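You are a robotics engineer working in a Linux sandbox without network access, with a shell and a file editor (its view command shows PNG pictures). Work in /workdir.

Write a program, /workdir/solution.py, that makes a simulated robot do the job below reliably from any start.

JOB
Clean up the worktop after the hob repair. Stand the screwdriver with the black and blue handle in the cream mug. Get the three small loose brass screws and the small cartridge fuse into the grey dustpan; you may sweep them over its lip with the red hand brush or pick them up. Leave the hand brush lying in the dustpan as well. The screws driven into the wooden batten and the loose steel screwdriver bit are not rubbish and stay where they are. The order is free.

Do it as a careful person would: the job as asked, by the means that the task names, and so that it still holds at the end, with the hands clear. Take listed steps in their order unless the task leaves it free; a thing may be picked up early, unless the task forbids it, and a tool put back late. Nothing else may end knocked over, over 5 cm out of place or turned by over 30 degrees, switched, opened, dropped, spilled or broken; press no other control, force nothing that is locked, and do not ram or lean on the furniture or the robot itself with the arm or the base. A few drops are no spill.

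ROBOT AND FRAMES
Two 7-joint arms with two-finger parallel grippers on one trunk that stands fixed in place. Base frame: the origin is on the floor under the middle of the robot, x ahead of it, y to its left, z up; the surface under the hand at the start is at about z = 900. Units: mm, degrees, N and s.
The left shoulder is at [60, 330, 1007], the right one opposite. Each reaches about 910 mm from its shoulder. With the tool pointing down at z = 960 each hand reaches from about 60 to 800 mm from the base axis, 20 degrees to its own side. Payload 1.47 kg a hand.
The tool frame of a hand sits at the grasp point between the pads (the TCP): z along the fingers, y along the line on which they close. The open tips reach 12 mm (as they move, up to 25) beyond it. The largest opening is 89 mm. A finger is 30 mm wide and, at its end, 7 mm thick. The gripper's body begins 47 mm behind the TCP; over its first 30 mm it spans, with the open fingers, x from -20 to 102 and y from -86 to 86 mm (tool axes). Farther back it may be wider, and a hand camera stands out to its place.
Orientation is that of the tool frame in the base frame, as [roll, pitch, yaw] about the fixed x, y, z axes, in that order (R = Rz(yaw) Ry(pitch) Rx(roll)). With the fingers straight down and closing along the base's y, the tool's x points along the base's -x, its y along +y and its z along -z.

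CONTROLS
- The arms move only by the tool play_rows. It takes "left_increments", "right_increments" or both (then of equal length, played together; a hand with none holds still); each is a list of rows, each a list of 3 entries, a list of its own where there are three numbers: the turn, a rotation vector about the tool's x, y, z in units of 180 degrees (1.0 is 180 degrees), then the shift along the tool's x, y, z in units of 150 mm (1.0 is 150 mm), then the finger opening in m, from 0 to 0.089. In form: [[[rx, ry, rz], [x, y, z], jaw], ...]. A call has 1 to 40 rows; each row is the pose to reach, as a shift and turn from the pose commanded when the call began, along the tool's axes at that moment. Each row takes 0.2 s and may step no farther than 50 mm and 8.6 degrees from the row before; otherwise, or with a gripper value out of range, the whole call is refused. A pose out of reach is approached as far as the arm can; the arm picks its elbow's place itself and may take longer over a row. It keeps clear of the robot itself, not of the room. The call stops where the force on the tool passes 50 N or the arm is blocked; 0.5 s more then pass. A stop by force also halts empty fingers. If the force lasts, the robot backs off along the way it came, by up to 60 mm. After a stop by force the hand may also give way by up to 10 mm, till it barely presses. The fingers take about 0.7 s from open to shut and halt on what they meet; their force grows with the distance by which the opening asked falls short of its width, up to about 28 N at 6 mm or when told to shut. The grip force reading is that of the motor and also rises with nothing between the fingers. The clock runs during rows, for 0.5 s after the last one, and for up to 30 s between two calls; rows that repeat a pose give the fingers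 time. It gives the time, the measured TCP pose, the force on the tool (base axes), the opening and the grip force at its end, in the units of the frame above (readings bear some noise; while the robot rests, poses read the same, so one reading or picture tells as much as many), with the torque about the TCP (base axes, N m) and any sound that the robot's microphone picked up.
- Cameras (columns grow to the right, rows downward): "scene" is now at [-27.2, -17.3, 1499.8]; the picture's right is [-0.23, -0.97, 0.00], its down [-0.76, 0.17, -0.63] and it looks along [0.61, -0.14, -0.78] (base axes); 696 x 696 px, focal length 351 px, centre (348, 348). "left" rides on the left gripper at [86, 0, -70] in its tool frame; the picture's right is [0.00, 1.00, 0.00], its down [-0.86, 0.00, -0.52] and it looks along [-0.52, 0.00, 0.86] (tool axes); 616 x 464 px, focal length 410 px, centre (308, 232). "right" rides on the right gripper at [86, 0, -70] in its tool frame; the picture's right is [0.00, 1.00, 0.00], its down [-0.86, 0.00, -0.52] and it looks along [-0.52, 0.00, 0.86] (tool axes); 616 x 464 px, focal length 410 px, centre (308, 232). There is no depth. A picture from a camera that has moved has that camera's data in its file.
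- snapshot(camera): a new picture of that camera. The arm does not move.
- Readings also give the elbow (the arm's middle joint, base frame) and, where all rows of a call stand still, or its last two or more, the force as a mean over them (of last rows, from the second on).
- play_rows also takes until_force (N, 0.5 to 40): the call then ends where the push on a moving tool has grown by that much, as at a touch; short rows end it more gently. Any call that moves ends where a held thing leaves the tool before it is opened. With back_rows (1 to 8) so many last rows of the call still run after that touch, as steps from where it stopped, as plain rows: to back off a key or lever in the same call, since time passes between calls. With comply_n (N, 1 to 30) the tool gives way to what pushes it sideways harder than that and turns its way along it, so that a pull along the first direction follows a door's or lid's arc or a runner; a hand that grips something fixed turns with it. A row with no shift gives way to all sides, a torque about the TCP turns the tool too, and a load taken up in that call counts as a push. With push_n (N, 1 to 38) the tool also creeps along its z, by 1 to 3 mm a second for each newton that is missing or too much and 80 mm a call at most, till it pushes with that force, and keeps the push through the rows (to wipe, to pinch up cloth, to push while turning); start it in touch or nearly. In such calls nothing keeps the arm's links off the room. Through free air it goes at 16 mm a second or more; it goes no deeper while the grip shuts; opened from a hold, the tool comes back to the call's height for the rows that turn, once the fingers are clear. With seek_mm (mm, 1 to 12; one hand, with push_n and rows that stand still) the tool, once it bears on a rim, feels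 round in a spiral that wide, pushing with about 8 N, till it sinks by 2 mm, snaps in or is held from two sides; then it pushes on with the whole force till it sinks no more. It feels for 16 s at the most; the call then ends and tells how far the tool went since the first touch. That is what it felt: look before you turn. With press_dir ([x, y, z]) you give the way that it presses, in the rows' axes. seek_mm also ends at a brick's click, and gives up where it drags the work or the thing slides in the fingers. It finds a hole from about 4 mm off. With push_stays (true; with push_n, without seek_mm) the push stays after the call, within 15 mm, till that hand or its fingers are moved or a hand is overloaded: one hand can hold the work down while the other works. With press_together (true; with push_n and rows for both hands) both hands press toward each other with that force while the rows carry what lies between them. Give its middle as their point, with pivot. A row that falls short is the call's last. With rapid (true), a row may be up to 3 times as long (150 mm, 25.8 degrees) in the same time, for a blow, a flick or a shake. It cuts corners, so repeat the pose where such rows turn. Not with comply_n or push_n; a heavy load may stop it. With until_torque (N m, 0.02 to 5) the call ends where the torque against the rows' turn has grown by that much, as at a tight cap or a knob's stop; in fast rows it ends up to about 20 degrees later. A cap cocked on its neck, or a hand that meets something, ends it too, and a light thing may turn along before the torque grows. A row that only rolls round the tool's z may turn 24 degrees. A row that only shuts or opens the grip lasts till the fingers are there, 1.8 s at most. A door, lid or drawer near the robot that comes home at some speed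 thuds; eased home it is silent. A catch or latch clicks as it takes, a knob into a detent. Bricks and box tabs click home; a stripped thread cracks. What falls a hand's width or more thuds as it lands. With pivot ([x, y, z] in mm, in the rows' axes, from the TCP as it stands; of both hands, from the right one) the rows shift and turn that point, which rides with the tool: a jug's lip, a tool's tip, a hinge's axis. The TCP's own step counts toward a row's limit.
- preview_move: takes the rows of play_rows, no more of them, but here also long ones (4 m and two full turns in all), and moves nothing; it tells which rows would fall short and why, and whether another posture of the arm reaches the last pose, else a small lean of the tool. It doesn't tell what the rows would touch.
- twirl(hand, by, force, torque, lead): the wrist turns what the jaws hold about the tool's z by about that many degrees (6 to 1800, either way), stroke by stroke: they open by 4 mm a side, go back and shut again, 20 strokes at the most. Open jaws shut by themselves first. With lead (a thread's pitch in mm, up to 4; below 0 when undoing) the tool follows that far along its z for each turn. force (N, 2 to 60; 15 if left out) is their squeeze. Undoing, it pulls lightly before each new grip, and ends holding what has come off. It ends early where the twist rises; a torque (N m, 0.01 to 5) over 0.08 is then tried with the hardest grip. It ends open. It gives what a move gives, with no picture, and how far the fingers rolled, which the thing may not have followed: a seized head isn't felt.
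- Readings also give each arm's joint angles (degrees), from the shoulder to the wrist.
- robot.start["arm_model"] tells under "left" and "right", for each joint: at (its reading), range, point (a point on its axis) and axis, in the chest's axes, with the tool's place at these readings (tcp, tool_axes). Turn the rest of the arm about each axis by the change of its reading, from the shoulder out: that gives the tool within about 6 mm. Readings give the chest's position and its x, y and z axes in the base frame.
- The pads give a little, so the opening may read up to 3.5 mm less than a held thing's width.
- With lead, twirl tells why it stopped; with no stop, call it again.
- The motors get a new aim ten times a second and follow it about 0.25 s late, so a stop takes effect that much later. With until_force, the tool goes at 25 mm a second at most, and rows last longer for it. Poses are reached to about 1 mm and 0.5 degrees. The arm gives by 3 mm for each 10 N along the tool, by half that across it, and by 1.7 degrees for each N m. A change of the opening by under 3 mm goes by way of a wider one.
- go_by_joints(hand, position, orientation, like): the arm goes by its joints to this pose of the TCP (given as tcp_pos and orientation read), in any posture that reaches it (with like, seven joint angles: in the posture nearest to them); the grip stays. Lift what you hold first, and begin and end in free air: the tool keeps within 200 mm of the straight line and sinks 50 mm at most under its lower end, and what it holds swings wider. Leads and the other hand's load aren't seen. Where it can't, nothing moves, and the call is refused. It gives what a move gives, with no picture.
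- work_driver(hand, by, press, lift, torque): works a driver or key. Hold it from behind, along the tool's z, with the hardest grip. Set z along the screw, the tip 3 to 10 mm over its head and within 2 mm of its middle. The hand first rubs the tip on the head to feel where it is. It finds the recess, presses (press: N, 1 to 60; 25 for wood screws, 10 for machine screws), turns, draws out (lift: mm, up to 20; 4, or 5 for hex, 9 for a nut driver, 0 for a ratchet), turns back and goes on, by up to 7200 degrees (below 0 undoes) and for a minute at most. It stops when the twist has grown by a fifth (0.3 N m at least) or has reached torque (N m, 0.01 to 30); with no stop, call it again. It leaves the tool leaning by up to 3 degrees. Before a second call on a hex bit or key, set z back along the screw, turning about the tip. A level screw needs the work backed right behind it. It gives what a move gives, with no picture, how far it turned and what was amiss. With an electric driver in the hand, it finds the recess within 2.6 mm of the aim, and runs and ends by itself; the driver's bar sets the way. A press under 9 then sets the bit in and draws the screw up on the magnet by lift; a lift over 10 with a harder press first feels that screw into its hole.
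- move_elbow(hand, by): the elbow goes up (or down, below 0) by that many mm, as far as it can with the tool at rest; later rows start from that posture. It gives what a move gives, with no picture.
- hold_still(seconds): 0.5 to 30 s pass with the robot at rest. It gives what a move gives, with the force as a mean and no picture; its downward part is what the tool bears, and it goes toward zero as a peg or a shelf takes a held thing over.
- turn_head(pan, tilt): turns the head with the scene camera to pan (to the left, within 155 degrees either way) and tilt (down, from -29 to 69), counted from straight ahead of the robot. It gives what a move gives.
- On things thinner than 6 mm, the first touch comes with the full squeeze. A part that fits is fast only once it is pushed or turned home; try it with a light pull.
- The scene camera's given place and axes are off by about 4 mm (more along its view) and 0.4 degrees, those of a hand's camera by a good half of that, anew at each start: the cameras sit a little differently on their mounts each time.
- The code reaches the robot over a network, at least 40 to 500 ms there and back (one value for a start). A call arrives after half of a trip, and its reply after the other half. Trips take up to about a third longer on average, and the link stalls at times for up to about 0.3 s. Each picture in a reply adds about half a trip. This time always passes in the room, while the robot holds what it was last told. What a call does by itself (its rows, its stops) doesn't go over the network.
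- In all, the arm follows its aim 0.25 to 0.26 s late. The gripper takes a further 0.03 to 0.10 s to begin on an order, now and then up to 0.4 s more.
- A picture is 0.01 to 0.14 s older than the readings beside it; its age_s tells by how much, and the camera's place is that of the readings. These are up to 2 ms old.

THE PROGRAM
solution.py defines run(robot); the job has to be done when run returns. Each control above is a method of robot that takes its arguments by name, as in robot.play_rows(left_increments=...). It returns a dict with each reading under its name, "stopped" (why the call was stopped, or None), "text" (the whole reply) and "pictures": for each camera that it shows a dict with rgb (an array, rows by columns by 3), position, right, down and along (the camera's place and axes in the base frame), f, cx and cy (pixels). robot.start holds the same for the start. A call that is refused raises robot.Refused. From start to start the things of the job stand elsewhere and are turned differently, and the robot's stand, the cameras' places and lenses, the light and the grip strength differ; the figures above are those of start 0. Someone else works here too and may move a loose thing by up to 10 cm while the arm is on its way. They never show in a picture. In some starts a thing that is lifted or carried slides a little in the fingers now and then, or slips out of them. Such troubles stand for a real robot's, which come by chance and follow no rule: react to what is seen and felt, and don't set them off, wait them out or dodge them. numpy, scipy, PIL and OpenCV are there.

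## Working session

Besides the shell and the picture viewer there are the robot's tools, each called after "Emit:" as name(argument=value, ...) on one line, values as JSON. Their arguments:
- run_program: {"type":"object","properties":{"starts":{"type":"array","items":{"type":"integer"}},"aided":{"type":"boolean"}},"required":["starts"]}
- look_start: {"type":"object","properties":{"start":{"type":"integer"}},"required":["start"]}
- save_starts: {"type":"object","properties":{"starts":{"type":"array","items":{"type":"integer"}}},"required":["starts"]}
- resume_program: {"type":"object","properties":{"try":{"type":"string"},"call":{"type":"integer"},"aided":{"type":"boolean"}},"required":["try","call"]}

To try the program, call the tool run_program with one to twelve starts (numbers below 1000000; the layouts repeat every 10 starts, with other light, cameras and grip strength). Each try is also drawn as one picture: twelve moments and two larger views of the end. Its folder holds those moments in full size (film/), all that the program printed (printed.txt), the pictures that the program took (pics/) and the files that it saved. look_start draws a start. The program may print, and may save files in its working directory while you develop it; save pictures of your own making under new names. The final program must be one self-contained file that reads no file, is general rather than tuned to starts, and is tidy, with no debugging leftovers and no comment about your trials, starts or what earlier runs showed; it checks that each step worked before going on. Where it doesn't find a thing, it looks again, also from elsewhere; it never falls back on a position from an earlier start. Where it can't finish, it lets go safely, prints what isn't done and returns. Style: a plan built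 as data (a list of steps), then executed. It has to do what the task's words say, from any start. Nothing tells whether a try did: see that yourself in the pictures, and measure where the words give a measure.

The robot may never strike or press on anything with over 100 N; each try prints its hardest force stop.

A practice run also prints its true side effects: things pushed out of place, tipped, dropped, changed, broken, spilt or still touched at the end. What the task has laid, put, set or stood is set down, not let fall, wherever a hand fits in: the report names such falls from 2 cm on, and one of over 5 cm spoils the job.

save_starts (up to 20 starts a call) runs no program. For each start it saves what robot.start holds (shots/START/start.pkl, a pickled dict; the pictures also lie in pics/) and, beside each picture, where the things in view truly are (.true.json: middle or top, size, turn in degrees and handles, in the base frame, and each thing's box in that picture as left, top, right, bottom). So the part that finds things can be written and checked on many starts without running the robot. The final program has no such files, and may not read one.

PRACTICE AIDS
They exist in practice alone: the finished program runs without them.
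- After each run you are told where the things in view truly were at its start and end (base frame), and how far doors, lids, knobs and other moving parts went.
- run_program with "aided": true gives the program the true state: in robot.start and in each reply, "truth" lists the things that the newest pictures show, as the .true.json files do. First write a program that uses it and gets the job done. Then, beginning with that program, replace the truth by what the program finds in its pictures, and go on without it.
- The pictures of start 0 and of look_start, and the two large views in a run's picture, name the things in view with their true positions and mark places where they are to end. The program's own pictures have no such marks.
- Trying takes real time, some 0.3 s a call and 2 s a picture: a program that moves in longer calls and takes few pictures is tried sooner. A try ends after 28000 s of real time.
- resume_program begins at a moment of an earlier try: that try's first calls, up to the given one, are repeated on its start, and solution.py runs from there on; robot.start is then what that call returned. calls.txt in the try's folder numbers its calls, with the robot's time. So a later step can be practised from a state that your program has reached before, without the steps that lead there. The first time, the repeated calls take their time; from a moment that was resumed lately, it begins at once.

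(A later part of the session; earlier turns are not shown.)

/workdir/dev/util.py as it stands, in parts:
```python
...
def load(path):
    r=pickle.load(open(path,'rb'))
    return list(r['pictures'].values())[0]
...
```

```bash
cd /workdir; ls; ls dev; wc -l dev/*.py; cat dev/p1_shapes.py
```

```text
dev
pics
runs
shots
solution.py
start0
base.py
p1_shapes.py
p2_vision.py
scenes0.png
scenes4.png
scenes8.png
t_show.py
t_small.py
t_vis.py
util.py
v.png
v2.png
   40 dev/base.py
  162 dev/p1_shapes.py
  243 dev/p2_vision.py
   12 dev/t_show.py
   15 dev/t_small.py
   46 dev/t_vis.py
   34 dev/util.py
  552 total
"""Clean up the worktop after the hob repair.

The fuse and the brass screws are picked up and set down in the dustpan, the brush is
laid in front of them, and the screwdriver is stood in the mug, tip down.  Things are
found by matching their outlines and colours in the pictures, and every move near them
is checked against a height map of what has been seen.  Units: mm, degrees, N.
"""
from collections import namedtuple
from itertools import combinations, product

import cv2
import numpy as np
from scipy.optimize import minimize
from scipy.spatial.transform import Rotation

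TOP = 900.0                          # height of the worktop
UP = np.array([0.0, 0.0, 1.0])
RUBBISH = {"fuse": 1, "screw": 3}    # how many of each kind belong in the dustpan


class Setback(Exception):
    """A step did not go as expected and has to be begun again."""


# ---------------------------------------------------------------- geometry

def wrap(angle):
    return (angle + 180.0) % 360.0 - 180.0


def heading(vector):
    return np.degrees(np.arctan2(vector[1], vector[0]))


def toward(angle):
    return np.array([np.cos(np.radians(angle)), np.sin(np.radians(angle)), 0.0])


def gap(a, b):
    """Distance between two places, seen from above."""
    return float(np.hypot(a[0] - b[0], a[1] - b[1]))


def ramp(value, low, high):
    return np.clip((value - low) / (high - low), 0.0, 1.0)


def frame(x, y, z, yaw=0.0, pitch=0.0, roll=0.0):
    matrix = np.eye(4)
    matrix[:3, :3] = Rotation.from_euler("xyz", [roll, pitch, yaw], degrees=True).as_matrix()
    matrix[:3, 3] = x, y, z
    return matrix


def tool_frame(pose):
    """A hand pose is (x, y, z, yaw, lean).  The camera is on the side that yaw names;
    with a positive lean the fingers point down and toward that side."""
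    return frame(*pose[:4], pitch=-pose[4], roll=180.0)


def apply(matrix, points):
    return np.asarray(points, float) @ matrix[:3, :3].T + matrix[:3, 3]


def pose_with(point, place, yaw, lean=0.0):
    """The hand pose that brings a point given in the tool frame to a place."""
    return np.array([*(place - apply(tool_frame((0, 0, 0, yaw, lean)), point)), yaw, lean])


def raised(pose, z):
    return np.array([pose[0], pose[1], z, pose[3], pose[4]])


def drawn_back(pose, distance):
    return pose_with((0, 0, distance), pose[:3], pose[3], pose[4])


# ---------------------------------------------------------------- shapes
# A shape is a list of convex parts, each a colour (or None) and its corner points.

def box(xs, ys, zs):
    return np.array(list(product(xs, ys, zs)), float)


def rod(*rings):
    """A round part along x, given as (x, radius) pairs."""
    return np.array([np.roll(radius * toward(angle), 1) + (x, 0, 0)
                     for x, radius in rings for angle in range(0, 360, 30)])


def drum(*rings):
    """A round part along z, given as (z, radius) pairs."""
    return np.array([radius * toward(angle) + z * UP
                     for z, radius in rings for angle in range(0, 360, 15)])


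def joined(*parts):
    return np.vstack(parts)


def outline_points(shape, spacing=5.0):
    """Points along all edges and diagonals of a shape, for checking clearance."""
    points = [np.linspace(a, b, int(np.linalg.norm(a - b) / spacing) + 2)
              for _, corners in shape for a, b in combinations(corners, 2)]
    points = np.vstack(points)
    return points[np.unique(np.round(points / spacing), axis=0, return_index=True)[1]]


# Mug: origin under its middle, x toward the handle.
MUG_RIM, MUG_FLOOR, MUG_BORE = 95.0, 7.0, 35.0
MUG = [("cream", drum((0, 32), (12, 38), (MUG_RIM, 39.5))),
       ("cream", joined(box((36, 62), (-6, 6), (72, 86)), box((76,), (-6, 6), (52, 72))))]

# Brush: origin under its middle at the bristle tips, x toward the head.
BRUSH_GRIP = np.array([42.0, 0.0, 53.0])
BRUSH = [("red", joined(box((-20, 116), (-18, 18), (44, 62)), box((142,), (-13, 13), (45, 61)))),
         ("red", joined(box((5,), (-10, 10), (52, 68)), box((-90, -134), (-10, 10), (58, 77)),
                        box((-142,), (-2, 2), (66, 72)))),
         ("cream", joined(box((-14, 132), (-23, 23), (0,)), box((-12, 130), (-15, 15), (43,))))]

# Screwdriver: origin at the tip of its bit, x from the handle toward the tip.
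DRIVER_RADIUS, DRIVER_GRIP = 16.0, np.array([-135.0, 0.0, 0.0])
DRIVER = [("black", rod((-182, 6), (-176, 12), (-160, 15), (-137, 16), (-100, 12))),
          ("blue", rod((-100, 12), (-77, 13.5), (-71, 9))),
          (None, rod((-71, 4), (-16, 5), (0, 2)))]

# Dustpan: origin under the middle of the lip's edge, x into the pan.
PAN_LIP, PAN_BACK, PAN_SIDE, PAN_FLOOR = 44.0, 210.0, 119.0, 3.0
PAN = [("dark", box((0, PAN_LIP), (-121, 121), (2,))),
       ("grey", box((PAN_LIP + 6, 190), (-100, 100), (PAN_FLOOR,)))]
PAN_WALLS = [(None, box((x, x + 21), (side * PAN_SIDE, side * 123), (0, min(52, 10 + 0.3 * x))))
             for x in range(4, 200, 21) for side in (-1, 1)]
PAN_WALLS += [(None, box((PAN_BACK - 10, 216), (-123, 123), (0, 52))),
              (None, box((PAN_BACK, 343), (-12, 12), (0, 64)))]

SHAPES = {"mug": MUG, "brush": BRUSH, "screwdriver": DRIVER, "dustpan": PAN}
CAMERA = np.array([86.0, 0.0, -70.0])   # in the tool frame
CAMERA_LEAN = 31.0                      # with this lean the hand camera looks straight down


def tip_reach(jaw):
    """How far the finger tips lie beyond the TCP; they swing on 55 mm links."""
    return float(np.sqrt(55.0 ** 2 - (jaw / 2 - 9.0) ** 2)) - 30.0


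def finger_shape(jaw):
    tip, pad = tip_reach(jaw), jaw / 2
    knuckle = box((-8, 8), (np.interp(jaw, (0, 28, 55, 89), (56, 66, 77, 87)),),
                  (np.interp(jaw, (0, 28, 55, 89), (-42, -46, -54, -72)),))
    parts = [box((-15, 15), (pad, pad + 7), (tip - 13, tip)),
             box((-15, 15), (pad, pad + 15), (tip - 52, tip - 13)),
             joined(box((-15, 15), (pad + 2, pad + 16), (tip - 47,)), knuckle,
                    box((-8, 8), (10, 54), (-75,)))]
    return [(None, part * (1, side, 1)) for part in parts for side in (-1, 1)]


def hand_shape(jaw):
    return finger_shape(jaw) + [
        (None, joined(box((-22, 22), (-50, 50), (-47,)), box((-36, 36), (-42, 42), (-157,)))),
        (None, box((-56, -30), (-18, 18), (-120, -82))),
        (None, box((72, 110), (-16, 16), (-100, -62)))]
```

```bash
cd /workdir; cat dev/p2_vision.py
```

```text
# ---------------------------------------------------------------- vision

Fit = namedtuple("Fit", "frame score seen")     # seen: the share of it that is in view
Scrap = namedtuple("Scrap", "kind place yaw")   # a loose screw or the fuse


def balance_of(rgb):
    """A camera's white (the plain surfaces that fill most of a picture) and the tint
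    that is left in its blacks after dividing by that white."""
    pixels = cv2.blur(rgb, (5, 5))[::4, ::4].reshape(-1, 3) + 1.0
    light = pixels.mean(axis=1)
    darkest, low, level, high = np.percentile(light, (10, 50, 80, 98))
    bright = (light >= low) & (light <= high)
    white = level * np.median(pixels[bright] / light[bright, None], axis=0)
    black = pixels[light <= darkest] / white
    return white, np.median(black - black.mean(axis=1, keepdims=True), axis=0)


class View:
    """A picture with its colours sorted into classes; free marks where no robot is."""

    def __init__(self, picture, balance):
        self.eye = np.array(picture["position"], float)
        self.axes = np.array([picture[axis] for axis in ("right", "down", "along")], float)
        self.focal = picture["f"]
        self.centre = np.array([picture["cx"], picture["cy"]]) - 0.5
        rgb = picture["rgb"] / balance[0]
        rgb -= balance[1] * ramp(rgb.mean(axis=2, keepdims=True), 1.0, 0.2)
        self.rgb = cv2.GaussianBlur(np.maximum(rgb, 0).astype(np.float32), (0, 0), 0.8)
        self.free = np.ones(rgb.shape[:2], np.uint8)
        r, g, b = cv2.split(self.rgb + 0.02)
        light, red, yellow = (r + g + b) / 3, np.log(r / g), np.log((r + g) / (2 * b))
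        blue, untinted = ramp(yellow, -0.12, -0.22), ramp(np.abs(red), 0.25, 0.12)
        self.colours = {
            "red": ramp(red, 0.25, 0.45) * ramp(red - yellow, 0.0, 0.1),
            "cream": ramp(yellow, 0.06, 0.12) * ramp(red, 0.16, 0.11) * ramp(light, 0.12, 0.2),
            "blue": blue * ramp(light, 0.8, 0.6),
            "black": ramp(light, 0.45, 0.32) * (1 - blue) * untinted,
            "dark": ramp(light, 0.58, 0.34) * untinted * ramp(yellow, 0.2, 0.1),
            "grey": ramp(light, 1.15, 0.6) * ramp(light, 0.25, 0.4)}

    def project(self, points):
        """Pixels and depths of points given in the base frame."""
        local = (np.asarray(points, float) - self.eye) @ self.axes.T
        depth = np.maximum(local[..., 2], 5.0)
        return self.centre + self.focal * local[..., :2] / depth[..., None], local[..., 2]

    def on_level(self, pixels, z):
        """Where the rays through these pixels meet the level z."""
        flat = (np.asarray(pixels, float) - self.centre) / self.focal
        rays = flat @ self.axes[:2] + self.axes[2]
        return self.eye + rays * ((z - self.eye[2]) / np.minimum(rays[..., 2:], -0.05))

    def cover(self, mask, shape, matrix, margin):
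        """Clear a shape's outline, widened by margin pixels, from a mask."""
        for _, corners in shape:
            pixels, depth = self.project(apply(matrix, corners))
            if depth.min() > 5:
                hull = cv2.convexHull(np.round(pixels).astype(np.int32))
                cv2.fillConvexPoly(mask, hull, 0)
                cv2.polylines(mask, [hull], True, 0, 2 * margin)

    def match(self, shape, matrix):
        """How well a shape in this pose covers the patches of its colours, and no more."""
        parts = [(colour, *self.project(apply(matrix, corners))) for colour, corners in shape]
        depth = np.concatenate([part[2] for part in parts])
        pixels = np.vstack([part[1] for part in parts if part[0]])
        rim = int(7 * self.focal / max(depth.mean(), 60)) + 2
        low = np.maximum(pixels.min(axis=0) - rim, -300).astype(int)
        high = np.minimum(pixels.max(axis=0) + rim, 1000).astype(int)
        start, end = np.maximum(low, 0), np.minimum(high, self.free.shape[::-1])
        if depth.min() < 20 or (end - start).min() < 2:
            return Fit(matrix, 0.0, 0.0)
        names = list(dict.fromkeys(colour for colour, _ in shape))
        labels = np.zeros((high - low)[::-1], np.uint8)
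        for colour, corners, _ in sorted(parts, key=lambda part: -part[2].mean()):
            hull = cv2.convexHull(np.round((corners - low) * 16).astype(np.int32))
            cv2.fillConvexPoly(labels, hull, names.index(colour) + 1, shift=4)
        whole = np.count_nonzero(labels == 1)
        labels = labels[start[1] - low[1]:end[1] - low[1], start[0] - low[0]:end[0] - low[0]]
        window = np.s_[start[1]:end[1], start[0]:end[0]]
        free, shares, areas = self.free[window], [], []
        for label, colour in enumerate(names, 1):
            if colour:
                inside = (labels == label).astype(np.uint8)
                patch = self.colours[colour][window]
                area, hit = masked_sum(patch, inside & free)
                spill = 0.0
                if label == 1:
                    near = cv2.dilate(inside, np.ones((2 * rim + 1,) * 2, np.uint8)) - inside
                    spill = masked_sum(patch, near & free)[1]
                shares.append(hit / (area + spill + 1))
                areas.append(area)
        weights = np.minimum(areas, areas[0]) + 1.0
        score = np.exp(np.average(np.log(np.add(shares, 0.01)), weights=weights))
        return Fit(matrix, float(score), areas[0] / max(whole, 1))

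    def patches(self, mask, z, width, least, most):
        """Middle and direction of each patch of some width and area, taken to lie at level z."""
        distance = np.linalg.norm(self.eye - self.on_level(self.centre, z))
        size = max(int(width * self.focal / distance) | 1, 3)
        mask = cv2.morphologyEx(np.uint8(mask) & self.free, cv2.MORPH_OPEN,
                                cv2.getStructuringElement(cv2.MORPH_ELLIPSE, (size, size)))
        for contour in cv2.findContours(mask, cv2.RETR_EXTERNAL, cv2.CHAIN_APPROX_SIMPLE)[0]:
            outline = self.on_level(contour[:, 0], z)[:, :2].astype(np.float32)
            if least < cv2.contourArea(outline) < most:
                middle, (long, wide), angle = cv2.minAreaRect(outline)
                yield np.array([*middle, z]), angle + (90 if wide > long else 0)

    def from_above(self, image, origin, cells, cell):
        """An image of this view redrawn on a level grid whose rows run along x."""
        x, y = np.meshgrid(*(cell * np.arange(n, dtype=np.float32) for n in cells), indexing="ij")
        pixels, _ = self.project(np.dstack([x, y, np.zeros_like(x)]) + origin)
        return cv2.remap(image, pixels.astype(np.float32), None, cv2.INTER_LINEAR)


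def worth(fit):
    """A match counts for less when little of the thing is in view."""
    return fit.score * (0.5 + 0.5 * fit.seen)


def masked_sum(image, mask):
    count = cv2.countNonZero(mask)
    return count, count * cv2.mean(image, mask)[0]


def slide(matrix, step, pivot=(0, 0, 0)):
    """A pose shifted on the worktop and turned about a point of the thing."""
    x, y, _ = apply(matrix, pivot)
    return frame(x + step[0], y + step[1], 0, step[2]) @ frame(-x, -y, 0) @ matrix


def refine(views, shape, pose_of, steps):
    """The best match of a shape over some parameters, of which pose_of makes a pose."""
    def match(values):
        fits = [view.match(shape, pose_of(values)) for view in views]
        return Fit(fits[0].frame, *np.mean([fit[1:] for fit in fits], axis=0))

    def cost(values):
        fit = match(values)
        return -fit.score * (0.85 + 0.15 * fit.seen) * min(1.0, 4 * fit.seen)

    simplex = np.vstack([np.zeros(len(steps)), np.diag(steps)]) - np.array(steps) / 4
    options = {"initial_simplex": simplex, "xatol": 0.3, "fatol": 0.002, "maxfev": 150}
    return match(minimize(cost, simplex[0], method="Nelder-Mead", options=options).x)


def refit(view, name, matrix):
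    """Match a thing anew, starting from a pose and keeping to the way it rests."""
    shape = SHAPES[name]
    if name == "screwdriver" and stands(matrix):
        return refine([view], shape, lambda v: frame(*matrix[:3, 3] + (v[0], v[1], 0), 0, v[2], v[3])
                      @ frame(*-matrix[:3, 3]) @ matrix, (5, 5, 4, 4))
    pivot = shape[0][1].mean(axis=0)
    fit = refine([view], shape, lambda v: slide(matrix, v, pivot), (8, 8, 5))
    if name == "mug":
        turned = [view.match(shape, slide(fit.frame, (0, 0, turn))) for turn in range(0, 360, 10)]
        matrix = max(turned, key=lambda other: other.score).frame
        fit = refine([view], shape, lambda v: slide(matrix, v), (2, 2, 6))
    return fit


def stands(screwdriver):
    return screwdriver[2, 0] < -0.6


def guesses(view, name, mug):
    """Groups of rough poses in which a thing could explain a patch of its colour."""
    def laid(point, place, yaw, z=TOP, roll=0.0):
        x, y, _ = place - apply(frame(0, 0, 0, yaw, 0, roll), point)
        return frame(x, y, z, yaw, 0, roll)

    if name == "mug":
        for place, _ in view.patches(view.colours["cream"] > 0.5, TOP + 60, 20, 2500, 25000):
            yield [laid((back, 0, 0), place, yaw) for yaw in range(0, 360, 45) for back in (0, 15)]
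    elif name == "dustpan":
        for level in (0.5, 0.95):
            for place, yaw in view.patches(view.colours["dark"] > level, TOP + 2, 24, 2500, 22000):
                yield [laid((PAN_LIP / 2, along, 0), place, yaw + turn)
                       for turn in (90, -90) for along in range(-75, 76, 25)]
    elif name == "screwdriver":
        handle = view.colours["black"] + view.colours["blue"] > 0.5
        for place, yaw in view.patches(handle, TOP + 15, 14, 1200, 6000):
            yield [laid((along, 0, 0), place, yaw + turn, TOP + 14)
                   for turn in (0, 180) for along in (-126, -140, -112)]
        if mug is not None:
            yield [frame(*mug[:3, 3] + MUG_FLOOR * UP + off * toward(yaw), yaw, 90 - lean)
                   for yaw in range(0, 360, 20) for off, lean in ((22, 27), (5, 18))]
    else:
        for roll, z in ((0, TOP), (90, TOP + 19), (-90, TOP + 19)):
            for place, yaw in view.patches(view.colours["red"] > 0.5, TOP + (20 if roll else 60), 9, 1200, 20000):
                yield [laid((along, 0, 60), place, yaw + turn, z, roll)
                       for turn in (0, 180) for along in (0, 35, -35, 70, -70)]


def search(view, name, mug):
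    """The best match of a thing anywhere in a view."""
    fits = [Fit(None, 0.0, 0.0)]
    for group in guesses(view, name, mug):
        rough = max((view.match(SHAPES[name], matrix) for matrix in group),
                    key=worth)
        if rough.score > 0.3:
            fits.append(refit(view, name, rough.frame))
    return max(fits, key=worth)


def find_scraps(view, free, cell=0.7):
    """Screws and the fuse: small warm specks on a plain ground.  Brass is yellow; the fuse
    is paler, with brown rings; steel has no tint at all."""
    reach = min(0.9 * (view.eye[2] - TOP), 380.0)
    middle = view.on_level(view.centre, TOP + 4)
    origin, cells = middle - (reach, reach, 0), (int(2 * reach / cell),) * 2
    image = view.from_above(view.rgb, origin, cells, cell)
    shown = view.from_above(free, origin, cells, cell)
    ground = cv2.medianBlur(np.uint8(np.clip(image * 160, 0, 255)), int(35 / cell) | 1) / np.float32(160)
    r, g, b = cv2.split(image / (ground + 0.01))
    warm = cv2.GaussianBlur(r - b, (0, 0), 1.5 / cell) * shown
    count, labels, stats, centres = cv2.connectedComponentsWithStats(np.uint8(warm > 0.045))
    span = int(26 / cell)
    offsets = cell * np.dstack(np.mgrid[-span:span + 1, -span:span + 1])
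    radius = np.linalg.norm(offsets, axis=2)
    scraps = []
    for label in range(1, count):
        column, row = np.round(centres[label]).astype(int)
        window = np.s_[row - span:row + span + 1, column - span:column + span + 1]
        if not 25 < stats[label, cv2.CC_STAT_AREA] * cell ** 2 < 420 or labels[window].shape != radius.shape:
            continue
        speck = labels[window] == label
        ring = (radius > 17) & (radius < 26) & (shown[window] > 0)
        if radius[speck].max() > 17 or not shown[window][radius < 9].all() or ring.mean() < 0.1:
            continue
        around = image[window][ring] + 0.02
        tint = np.abs(np.log(around[:, 0] / around[:, 2]))
        plain = np.mean((tint < 0.12) & (np.abs(g[window][ring] - 1) < 0.15))
        warmth = (r - b)[window][speck].sum() * cell ** 2
        redness = (r - g)[window][speck].sum() * cell ** 2 / warmth
        weights = np.maximum((r - b)[window][speck], 0)
        spread, axes = np.linalg.eigh(np.cov(offsets[speck].T, aweights=weights))
        place = origin + (*(cell * np.array([row, column]) + np.average(offsets[speck], 0, weights)), 0)
        scraps.append((place, heading(axes[:, 1]), plain, warmth, redness, np.sqrt(spread), warm[window][speck].max(), speck.sum() * cell ** 2))
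    return scraps
```

```bash
cd /workdir; cat dev/base.py dev/util.py dev/t_vis.py dev/t_show.py dev/t_small.py; ls runs
```

```text
import pickle
import numpy as np
from scipy.spatial.transform import Rotation as Rot

SH = {"left": np.array([60., 330., 1007.]), "right": np.array([60., -330., 1007.])}
def wrap(a): return (a + 180) % 360 - 180
def rot(yaw, lean=0.0):
    return (Rot.from_euler("z", yaw, degrees=True) * Rot.from_euler("x", 180, degrees=True) * Rot.from_euler("y", lean, degrees=True)).as_matrix()
class B:
    def __init__(s, robot):
        s.r = robot; s.last = robot.start; s.jaw = {"left": 89., "right": 89.}; s.shots = []
    def pose(s, h):
        return np.array(s.last[h + "_tcp_pos"]), Rot.from_euler("xyz", s.last[h + "_orientation"], degrees=True).as_matrix()
    def az(s, h, p): 
        d = p - SH[h]; return np.degrees(np.arctan2(d[1], d[0]))
    def go(s, h, p, yaw, lean=0., jaw=None, step=40., astep=8., **kw):
        p = np.array(p, float)
        if jaw is not None: s.jaw[h] = jaw
        p0, R0 = s.pose(h)
        y0 = np.degrees(np.arctan2(R0[0, 1], -R0[1, 1]))
        M = rot(y0).T @ R0
        l0 = np.degrees(np.arctan2(M[0, 2], M[0, 0]))
        a0 = s.az(h, p0); a1 = s.az(h, p)
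        y0 = a0 + wrap(y0 - a0); y1 = a1 + wrap(yaw - a1)
        n = int(max(np.linalg.norm(p - p0) / step, np.hypot(y1 - y0, lean - l0) / astep)) + 1
        way = [(p0 + (p - p0) * t, rot(y0 + (y1 - y0) * t, l0 + (lean - l0) * t)) for t in np.arange(1, n + 1) / n]
        for i in range(0, n, 38):
            p0, R0 = s.pose(h)
            rows = [[list(Rot.from_matrix(R0.T @ R).as_rotvec() / np.pi), list(R0.T @ (q - p0) / 150), s.jaw[h] / 1000] for q, R in way[i:i + 38]]
            s.last = s.r.play_rows(**{h + "_increments": rows}, **kw)
        print("go", h, p, yaw, lean, "->", s.last[h + "_tcp_pos"], s.last[h + "_orientation"], s.last[h + "_joint angles"], s.last["stopped"], list(s.last.get("pictures", {})), s.last["time_s"])
        return s.last
    def snap(s, cam, name):
        r = s.r.snapshot(camera=cam)
        pickle.dump(r, open(f"{name}.pkl", "wb"))
        return r
    def view(s, h, at, height, yaw, name, jaw=None):
        R = rot(yaw, 31)
        s.go(h, np.array([at[0], at[1], 900 + height]) - R @ [86, 0, -70], yaw, 31, jaw=jaw)
        return s.snap(h, name)
import pickle, numpy as np, cv2
from PIL import Image
def load(path):
    r=pickle.load(open(path,'rb'))
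    return list(r['pictures'].values())[0]
def proj(p,P):
    d=np.asarray(P,float)-p['position']
    z=d@p['along']
    return np.stack([p['cx']+p['f']*(d@p['right'])/z,p['cy']+p['f']*(d@p['down'])/z],-1)
def rectify(p,origin,u,v,size,res):
    i,j=np.meshgrid(np.arange(size[0]),np.arange(size[1]))
    P=np.array(origin,float)+i[...,None]*res*np.array(u,float)+j[...,None]*res*np.array(v,float)
    q=proj(p,P).astype(np.float32)
    return cv2.remap(p['rgb'],q[...,0]-.5,q[...,1]-.5,cv2.INTER_CUBIC)
def grid(im,step,col=(0,255,255)):
    im=im.copy(); o=im.copy()
    o[::step]=col; o[:,::step]=col
    return cv2.addWeighted(im,.7,o,.3,0)
def sheet(ims,cols,path,scale=1):
    h=max(i.shape[0] for i in ims); w=max(i.shape[1] for i in ims)
    out=np.zeros((h*((len(ims)+cols-1)//cols),w*cols,3),np.uint8)
    for k,i in enumerate(ims):
        if i.ndim==2: i=np.dstack([i]*3)
        out[k//cols*h:k//cols*h+i.shape[0],k%cols*w:k%cols*w+i.shape[1]]=i
    if scale!=1: out=cv2.resize(out,None,fx=scale,fy=scale,interpolation=cv2.INTER_AREA if scale<1 else cv2.INTER_CUBIC)
    Image.fromarray(out).save(path)
def truth_of(d):
    import glob
    T={}
    for f in glob.glob(d+'/*.pkl'):
        for t in pickle.load(open(f,'rb')).get('truth',[]):
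            if 'centre' in t: T.setdefault(t['name'],{})[tuple(np.round(np.array(t['centre'])/8))]=t
    return {k:list(v.values()) for k,v in T.items()}
def uv(a): return np.array([np.cos(np.radians(a)),np.sin(np.radians(a)),0])
import sys,glob,time,json; sys.path.insert(0,'dev')
from util import load,truth_of,uv,sheet,pickle
exec(open('dev/p1_shapes.py').read()+open('dev/p2_vision.py').read())
np.set_printoptions(precision=1,suppress=True,linewidth=200)
def mkview(p,white,jaw):
    v=View(p,white)
    if jaw:
        Rc=np.array([[0,1,0],[-.8569,0,-.5154],[-.5154,0,.8569]])
        R=v.axes.T@Rc; T=np.eye(4); T[:3,:3]=R; T[:3,3]=v.eye-R@CAMERA
        v.cover(v.free,finger_shape(jaw),T,10)
    return v
def true_frames(T):
    o={}
    b=T['hand brush'][0]; o['brush']=frame(*b['centre'][:2],TOP,b['yaw'])
    m=T['mug'][0]; o['mug']=frame(*(np.array(m['centre'])-18.5*uv(m['yaw']))[:2],TOP,m['yaw'])
    p=T['dustpan'][0]; o['dustpan']=frame(*(np.array(p['centre'])+171.5*uv(p['yaw']))[:2],TOP,p['yaw']+180)
    d=T['bit screwdriver'][0]; o['screwdriver']=frame(*(np.array(d['centre'])+99*uv(d['yaw']-90))[:2],TOP+14,d['yaw']-90)
    return o
def dataset():
    for s in [1,2,3,4,5,6,7,8,9,10,11,13]:
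        d=f'runs/005_start{s}'; T=truth_of(d); F=true_frames(T)
        W={'l':balance_of(load(d+'/s_left.pkl')['rgb']),'r':balance_of(load(d+'/s_mid.pkl')['rgb']),'s':balance_of(load(d+'/scene.pkl')['rgb'])}
        for n,c,jaw in [('s_left','l',89),('c_drv','l',89),('s_mid','r',89),('c_small','r',89),('h_fuse','r',26),('s_right','r',89),('h_bit','r',26),('scene','s',0)]:
            yield s,n,mkview(load(f'{d}/{n}.pkl'),W[c],jaw),T,F
if __name__=='__main__':
    res={}; t0=time.time(); nv=0
    for s,n,v,T,F in dataset():
        nv+=1
        for name in SHAPES:
            f=search(v,name,F['mug'])
            tr=v.match(SHAPES[name],F[name])
            if f.frame is None: e=None
            else:
                piv=SHAPES[name][0][1].mean(0)
                e=(*(np.linalg.inv(F[name])@f.frame@np.append(piv,1))[:3]-piv,wrap(heading(f.frame[:3,0])-heading(F[name][:3,0])))
            res.setdefault((name,n),[]).append((s,f.score,f.seen,e,tr.seen))
    print('per view',(time.time()-t0)/nv)
    for k,rs in sorted(res.items()):
        good=[r for r in rs if r[3] is not None and np.linalg.norm(r[3][:3])<20]
        bad=[r for r in rs if r not in good]
        o=f'{k} '
        if good:
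            E=np.array([r[3] for r in good])
            o+=f'good {len(good)} score {min(r[1] for r in good):.2f}-{max(r[1] for r in good):.2f} seen>{min(r[2] for r in good):.2f} mean {E.mean(0)} max {np.abs(E).max(0)}'
        b=[(r[0],round(float(r[1]),2),round(float(r[2]),2),round(float(r[4]),2)) for r in bad if r[1]*(.5+.5*r[2])>.58 or r[4]>.6]
        if good or b: print(o,'BAD',b)
exec(open('dev/t_vis.py').read().split("if __name__")[0])
def show(v,fits=(),scale=1):
    im=np.uint8(np.clip(v.rgb*150,0,255)).copy()
    c=v.colours
    m=np.dstack([c['red']*255+c['cream']*220+c['dark']*90,c['cream']*220+c['dark']*90+c['black']*100,c['blue']*255+c['grey']*70])*v.free[...,None]
    m=np.uint8(np.clip(m,0,255))
    for name,M in fits:
        if M is None: continue
        for col,pts in SHAPES[name]:
            h=cv2.convexHull(np.round(v.project(apply(M,pts))[0]).astype(np.int32))
            cv2.polylines(im,[h],True,(0,255,0),1)
    return np.hstack([im,m])
exec(open('dev/t_vis.py').read().split("if __name__")[0])
np.set_printoptions(precision=2,suppress=True,linewidth=200)
rows={}; t0=time.time(); n0=0
for s,n,v,T,F in dataset():
    if n=='scene': continue
    free=v.free.copy(); n0+=1
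    for k in ('mug','brush','screwdriver'): v.cover(free,SHAPES[k],F[k],3)
    sc=find_scraps(v,free)
    tr=[('screw',t) for t in T['case screw']]+[('fuse',t) for t in T['13 amp fuse']]
    for place,yaw,plain,W,red,sp,pk,ar in sc:
        k,t=min(tr,key=lambda a:gap(a[1]['centre'],place)); e=gap(t['centre'],place)
        if e<12: rows.setdefault((k,n),[]).append((e,abs(wrap(2*(yaw-t['yaw']-90))/2),plain,W,red,*sp,pk,ar))
        elif plain>.5: print('FP',s,n,place,np.array([plain,W,red,*sp,pk,ar]))
print((time.time()-t0)/n0,'e yaw plain W red s0 s1 peak area')
for k,r in sorted(rows.items()): print(k,len(r),np.min(r,0)[2:],np.max(r,0))
002_start0
003_start0
004_start0
005_start1
005_start10
005_start11
005_start13
005_start2
005_start3
005_start4
005_start5
005_start6
005_start7
005_start8
005_start9
```

View /workdir/start0/pics/000_scene.png

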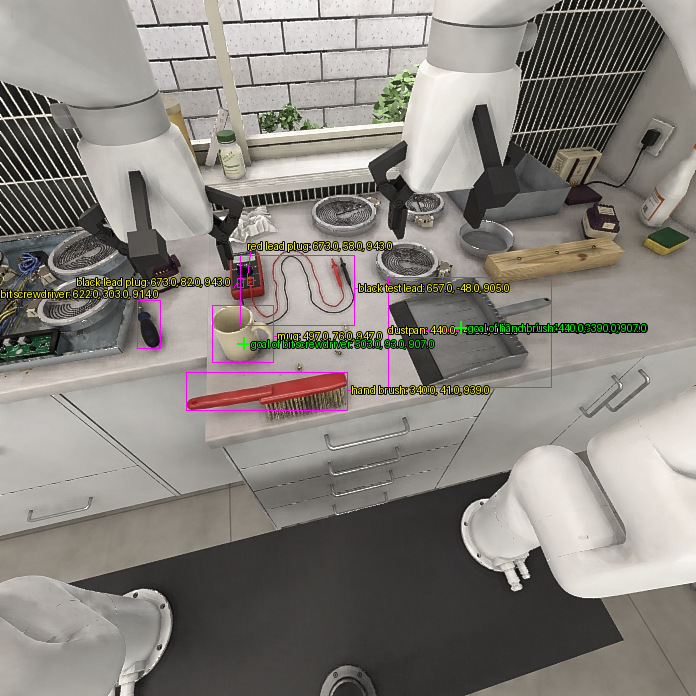

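```bash
cd /workdir; python3 -c "
import pickle,json
s=pickle.load(open('shots/0/start.pkl','rb'))
print(s.keys())
print(json.dumps(s['arm_model'])[:2500])
r=pickle.load(open('runs/004_start0/end.pkl','rb'))
for t in r['truth']: print(t)
"; ls runs/004_start0 runs/004_start0/film; cat runs/004_start0/calls.txt | head -20
```

```text
dict_keys(['stopped', 'text', 'time_s', 'left_tcp_pos', 'left_orientation', 'left_ft_force', 'left_wrist_torque', 'left_gripper_width', 'left_gripper_force', 'left_joint angles', 'left_elbow', 'right_tcp_pos', 'right_orientation', 'right_ft_force', 'right_wrist_torque', 'right_gripper_width', 'right_gripper_force', 'right_joint angles', 'right_elbow', 'chest position', 'chest axes', 'head pan, tilt', 'pictures', 'arm_model'])
{"left": {"at": [36.63, -8.09, -0.38, 82.54, -0.06, 105.55, -143.76], "range": [[-175.0, 175.0], [-116.0, 118.0], [-175.0, 175.0], [-3.0, 181.0], [-175.0, 175.0], [-95.0, 178.0], [-175.0, 175.0]], "point": [[60.0, 330.0, 0.0], [60.0, 330.0, 0.0], [26.9, 354.6, 290.1], [68.8, 323.9, 297.5], [318.3, 141.2, 464.0], [318.3, 141.2, 464.0], [379.6, 96.3, 367.0]], "axis": [[0.0, 0.0, -1.0], [0.5967, 0.8025, 0.0], [0.1129, -0.084, -0.9901], [0.5913, 0.8064, -0.0009], [-0.7771, 0.5695, -0.2681], [0.5911, 0.8066, 0.0], [0.0, 0.0, 1.0]], "slides": [false, false, false, false, false, false, false], "tcp": [379.6, 96.3, 217.2], "tool_axes": [[-1.0, 0.0, 0.0], [0.0, 1.0, 0.0], [0.0, 0.0, -1.0]]}, "right": {"at": [83.94, -29.22, -32.74, 84.6, -17.64, 119.4, -134.23], "range": [[-175.0, 175.0], [-116.0, 118.0], [-175.0, 175.0], [-3.0, 181.0], [-175.0, 175.0], [-95.0, 178.0], [-175.0, 175.0]], "point": [[60.0, -330.0, 0.0], [60.0, -330.0, 0.0], [44.9, -472.2, 255.7], [77.2, -436.9, 277.3], [276.9, -265.5, 509.7], [276.9, -265.5, 509.7],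 [329.9, -211.0, 412.7]], "axis": [[0.0, 0.0, 1.0], [-0.9944, 0.1056, 0.0], [-0.0516, -0.4854, 0.8728], [-0.7866, 0.5582, 0.264], [0.6077, 0.6243, 0.4909], [-0.7165, 0.6976, 0.0], [0.0, 0.0, -1.0]], "slides": [false, false, false, false, false, false, false], "tcp": [329.9, -211.0, 262.9], "tool_axes": [[-1.0, 0.0, 0.0], [0.0, 1.0, 0.0], [0.0, 0.0, -1.0]]}}
{'name': 'bit screwdriver', 'centre': [510.0, 62.0, 997.0], 'size': [33.0, 33.0, 166.0], 'yaw': 158.0, 'tilt': 154, 'foot_top_z': [913.0, 1080.0]}
{'name': 'mug', 'top': [515.0, 84.0, 907.0], 'size': [51.0, 51.0], 'yaw': -84.0}
{'name': 'case screw', 'centre': [476.0, -428.0, 907.0], 'size': [10.0, 10.0, 17.0], 'yaw': -50.0, 'tilt': 79, 'foot_top_z': [901.0, 914.0]}
{'name': 'dustpan', 'centre': [441.0, -426.0, 932.0], 'size': [343.0, 245.0, 64.0], 'yaw': 90.0, 'tilt': 0, 'foot_top_z': [900.0, 964.0], 'handles': [[442.0, -545.0, 949.0]]}
{'name': 'case screw', 'centre': [509.0, -388.0, 907.0], 'size': [10.0, 10.0, 17.0], 'yaw': -86.0, 'tilt': 79, 'foot_top_z': [900.0, 915.0]}
{'name': 'case screw', 'centre': [471.0, -391.0, 907.0], 'size': [10.0, 10.0, 17.0], 'yaw': -90.0, 'tilt': 78, 'foot_top_z': [901.0, 914.0]}
{'name': '13 amp fuse', 'centre': [501.0, -426.0, 906.0], 'size': [6.0, 6.0, 25.0], 'yaw': -90.0, 'tilt': 90, 'foot_top_z': [902.0, 910.0]}
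{'name': 'hand brush', 'centre': [464.0, -240.0, 917.0], 'size': [284.0, 36.0, 78.0], 'yaw': -180.0, 'tilt': 83, 'foot_top_z': [894.0, 940.0], 'handles': [[548.0, -264.0, 920.0]]}
{'name': 'flat bit', 'centre': [597.0, -503.0, 903.0], 'size': [7.0, 6.0, 24.0], 'yaw': -50.0, 'tilt': 92, 'foot_top_z': [899.0, 906.0]}
{'name': 'scorched heating element', 'centre': [681.0, -365.0, 914.0], 'size': [200.0, 165.0, 29.0], 'yaw': -120.0, 'tilt': 0, 'foot_top_z': [900.0, 929.0]}
{'name': 'left batten screw', 'centre': [605.0, -620.0, 932.0], 'size': [10.0, 10.0, 31.0], 'yaw': -90.0, 'tilt': 0, 'foot_top_z': [916.0, 947.0]}
{'name': 'impact driver', 'centre': [790.0, 284.0, 1039.0], 'size': [95.0, 223.0, 113.0], 'yaw': -67.0, 'tilt': 90, 'foot_top_z': [927.0, 1150.0]}
{'name': 'small heating element', 'centre': [705.0, 465.0, 934.0], 'size': [200.0, 165.0, 29.0], 'yaw': 80.0, 'tilt': 4, 'foot_top_z': [911.0, 957.0]}
{'name': 'black test probe', 'centre': [717.0, -184.0, 907.0], 'size': [16.0, 14.0, 130.0], 'yaw': -90.0, 'tilt': 88, 'foot_top_z': [898.0, 916.0]}
runs/004_start0:
brushheld.pkl
brushhover.pkl
brushlow.pkl
brushpan.pkl
calls.txt
drvabove.pkl
drvabove_scene.pkl
drvback.pkl
drvheld.pkl
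drvhover.pkl
drvin.pkl
drvlow.pkl
drvrel.pkl
drvtop.pkl
end.pkl
film
film.png
held0.pkl
held1.pkl
held2.pkl
held3.pkl
hover0.pkl
hover1.pkl
hover2.pkl
hover3.pkl
low0.pkl
low1.pkl
low2.pkl
low3.pkl
pics
printed.txt
put0.pkl
put1.pkl
put2.pkl
put3.pkl
solution.py

runs/004_start0/film:
00_0s.png
01_10s.png
02_24s.png
03_35s.png
04_47s.png
05_57s.png
06_73s.png
07_85s.png
08_98s.png
09_105s.png
10_118s.png
11_123s.png
1 0.1 s preview_move
2 5.3 s play_rows
3 10.5 s play_rows
4 12.4 s play_rows
5 12.5 s snapshot
6 14.0 s play_rows
7 14.0 s snapshot
8 16.5 s play_rows
9 17.6 s play_rows
10 18.4 s play_rows
11 18.5 s snapshot
12 21.5 s play_rows
13 24.0 s play_rows
14 25.7 s play_rows
15 26.9 s play_rows
16 27.0 s snapshot
17 29.6 s play_rows
18 29.6 s snapshot
19 30.9 s play_rows
20 30.9 s snapshot
```

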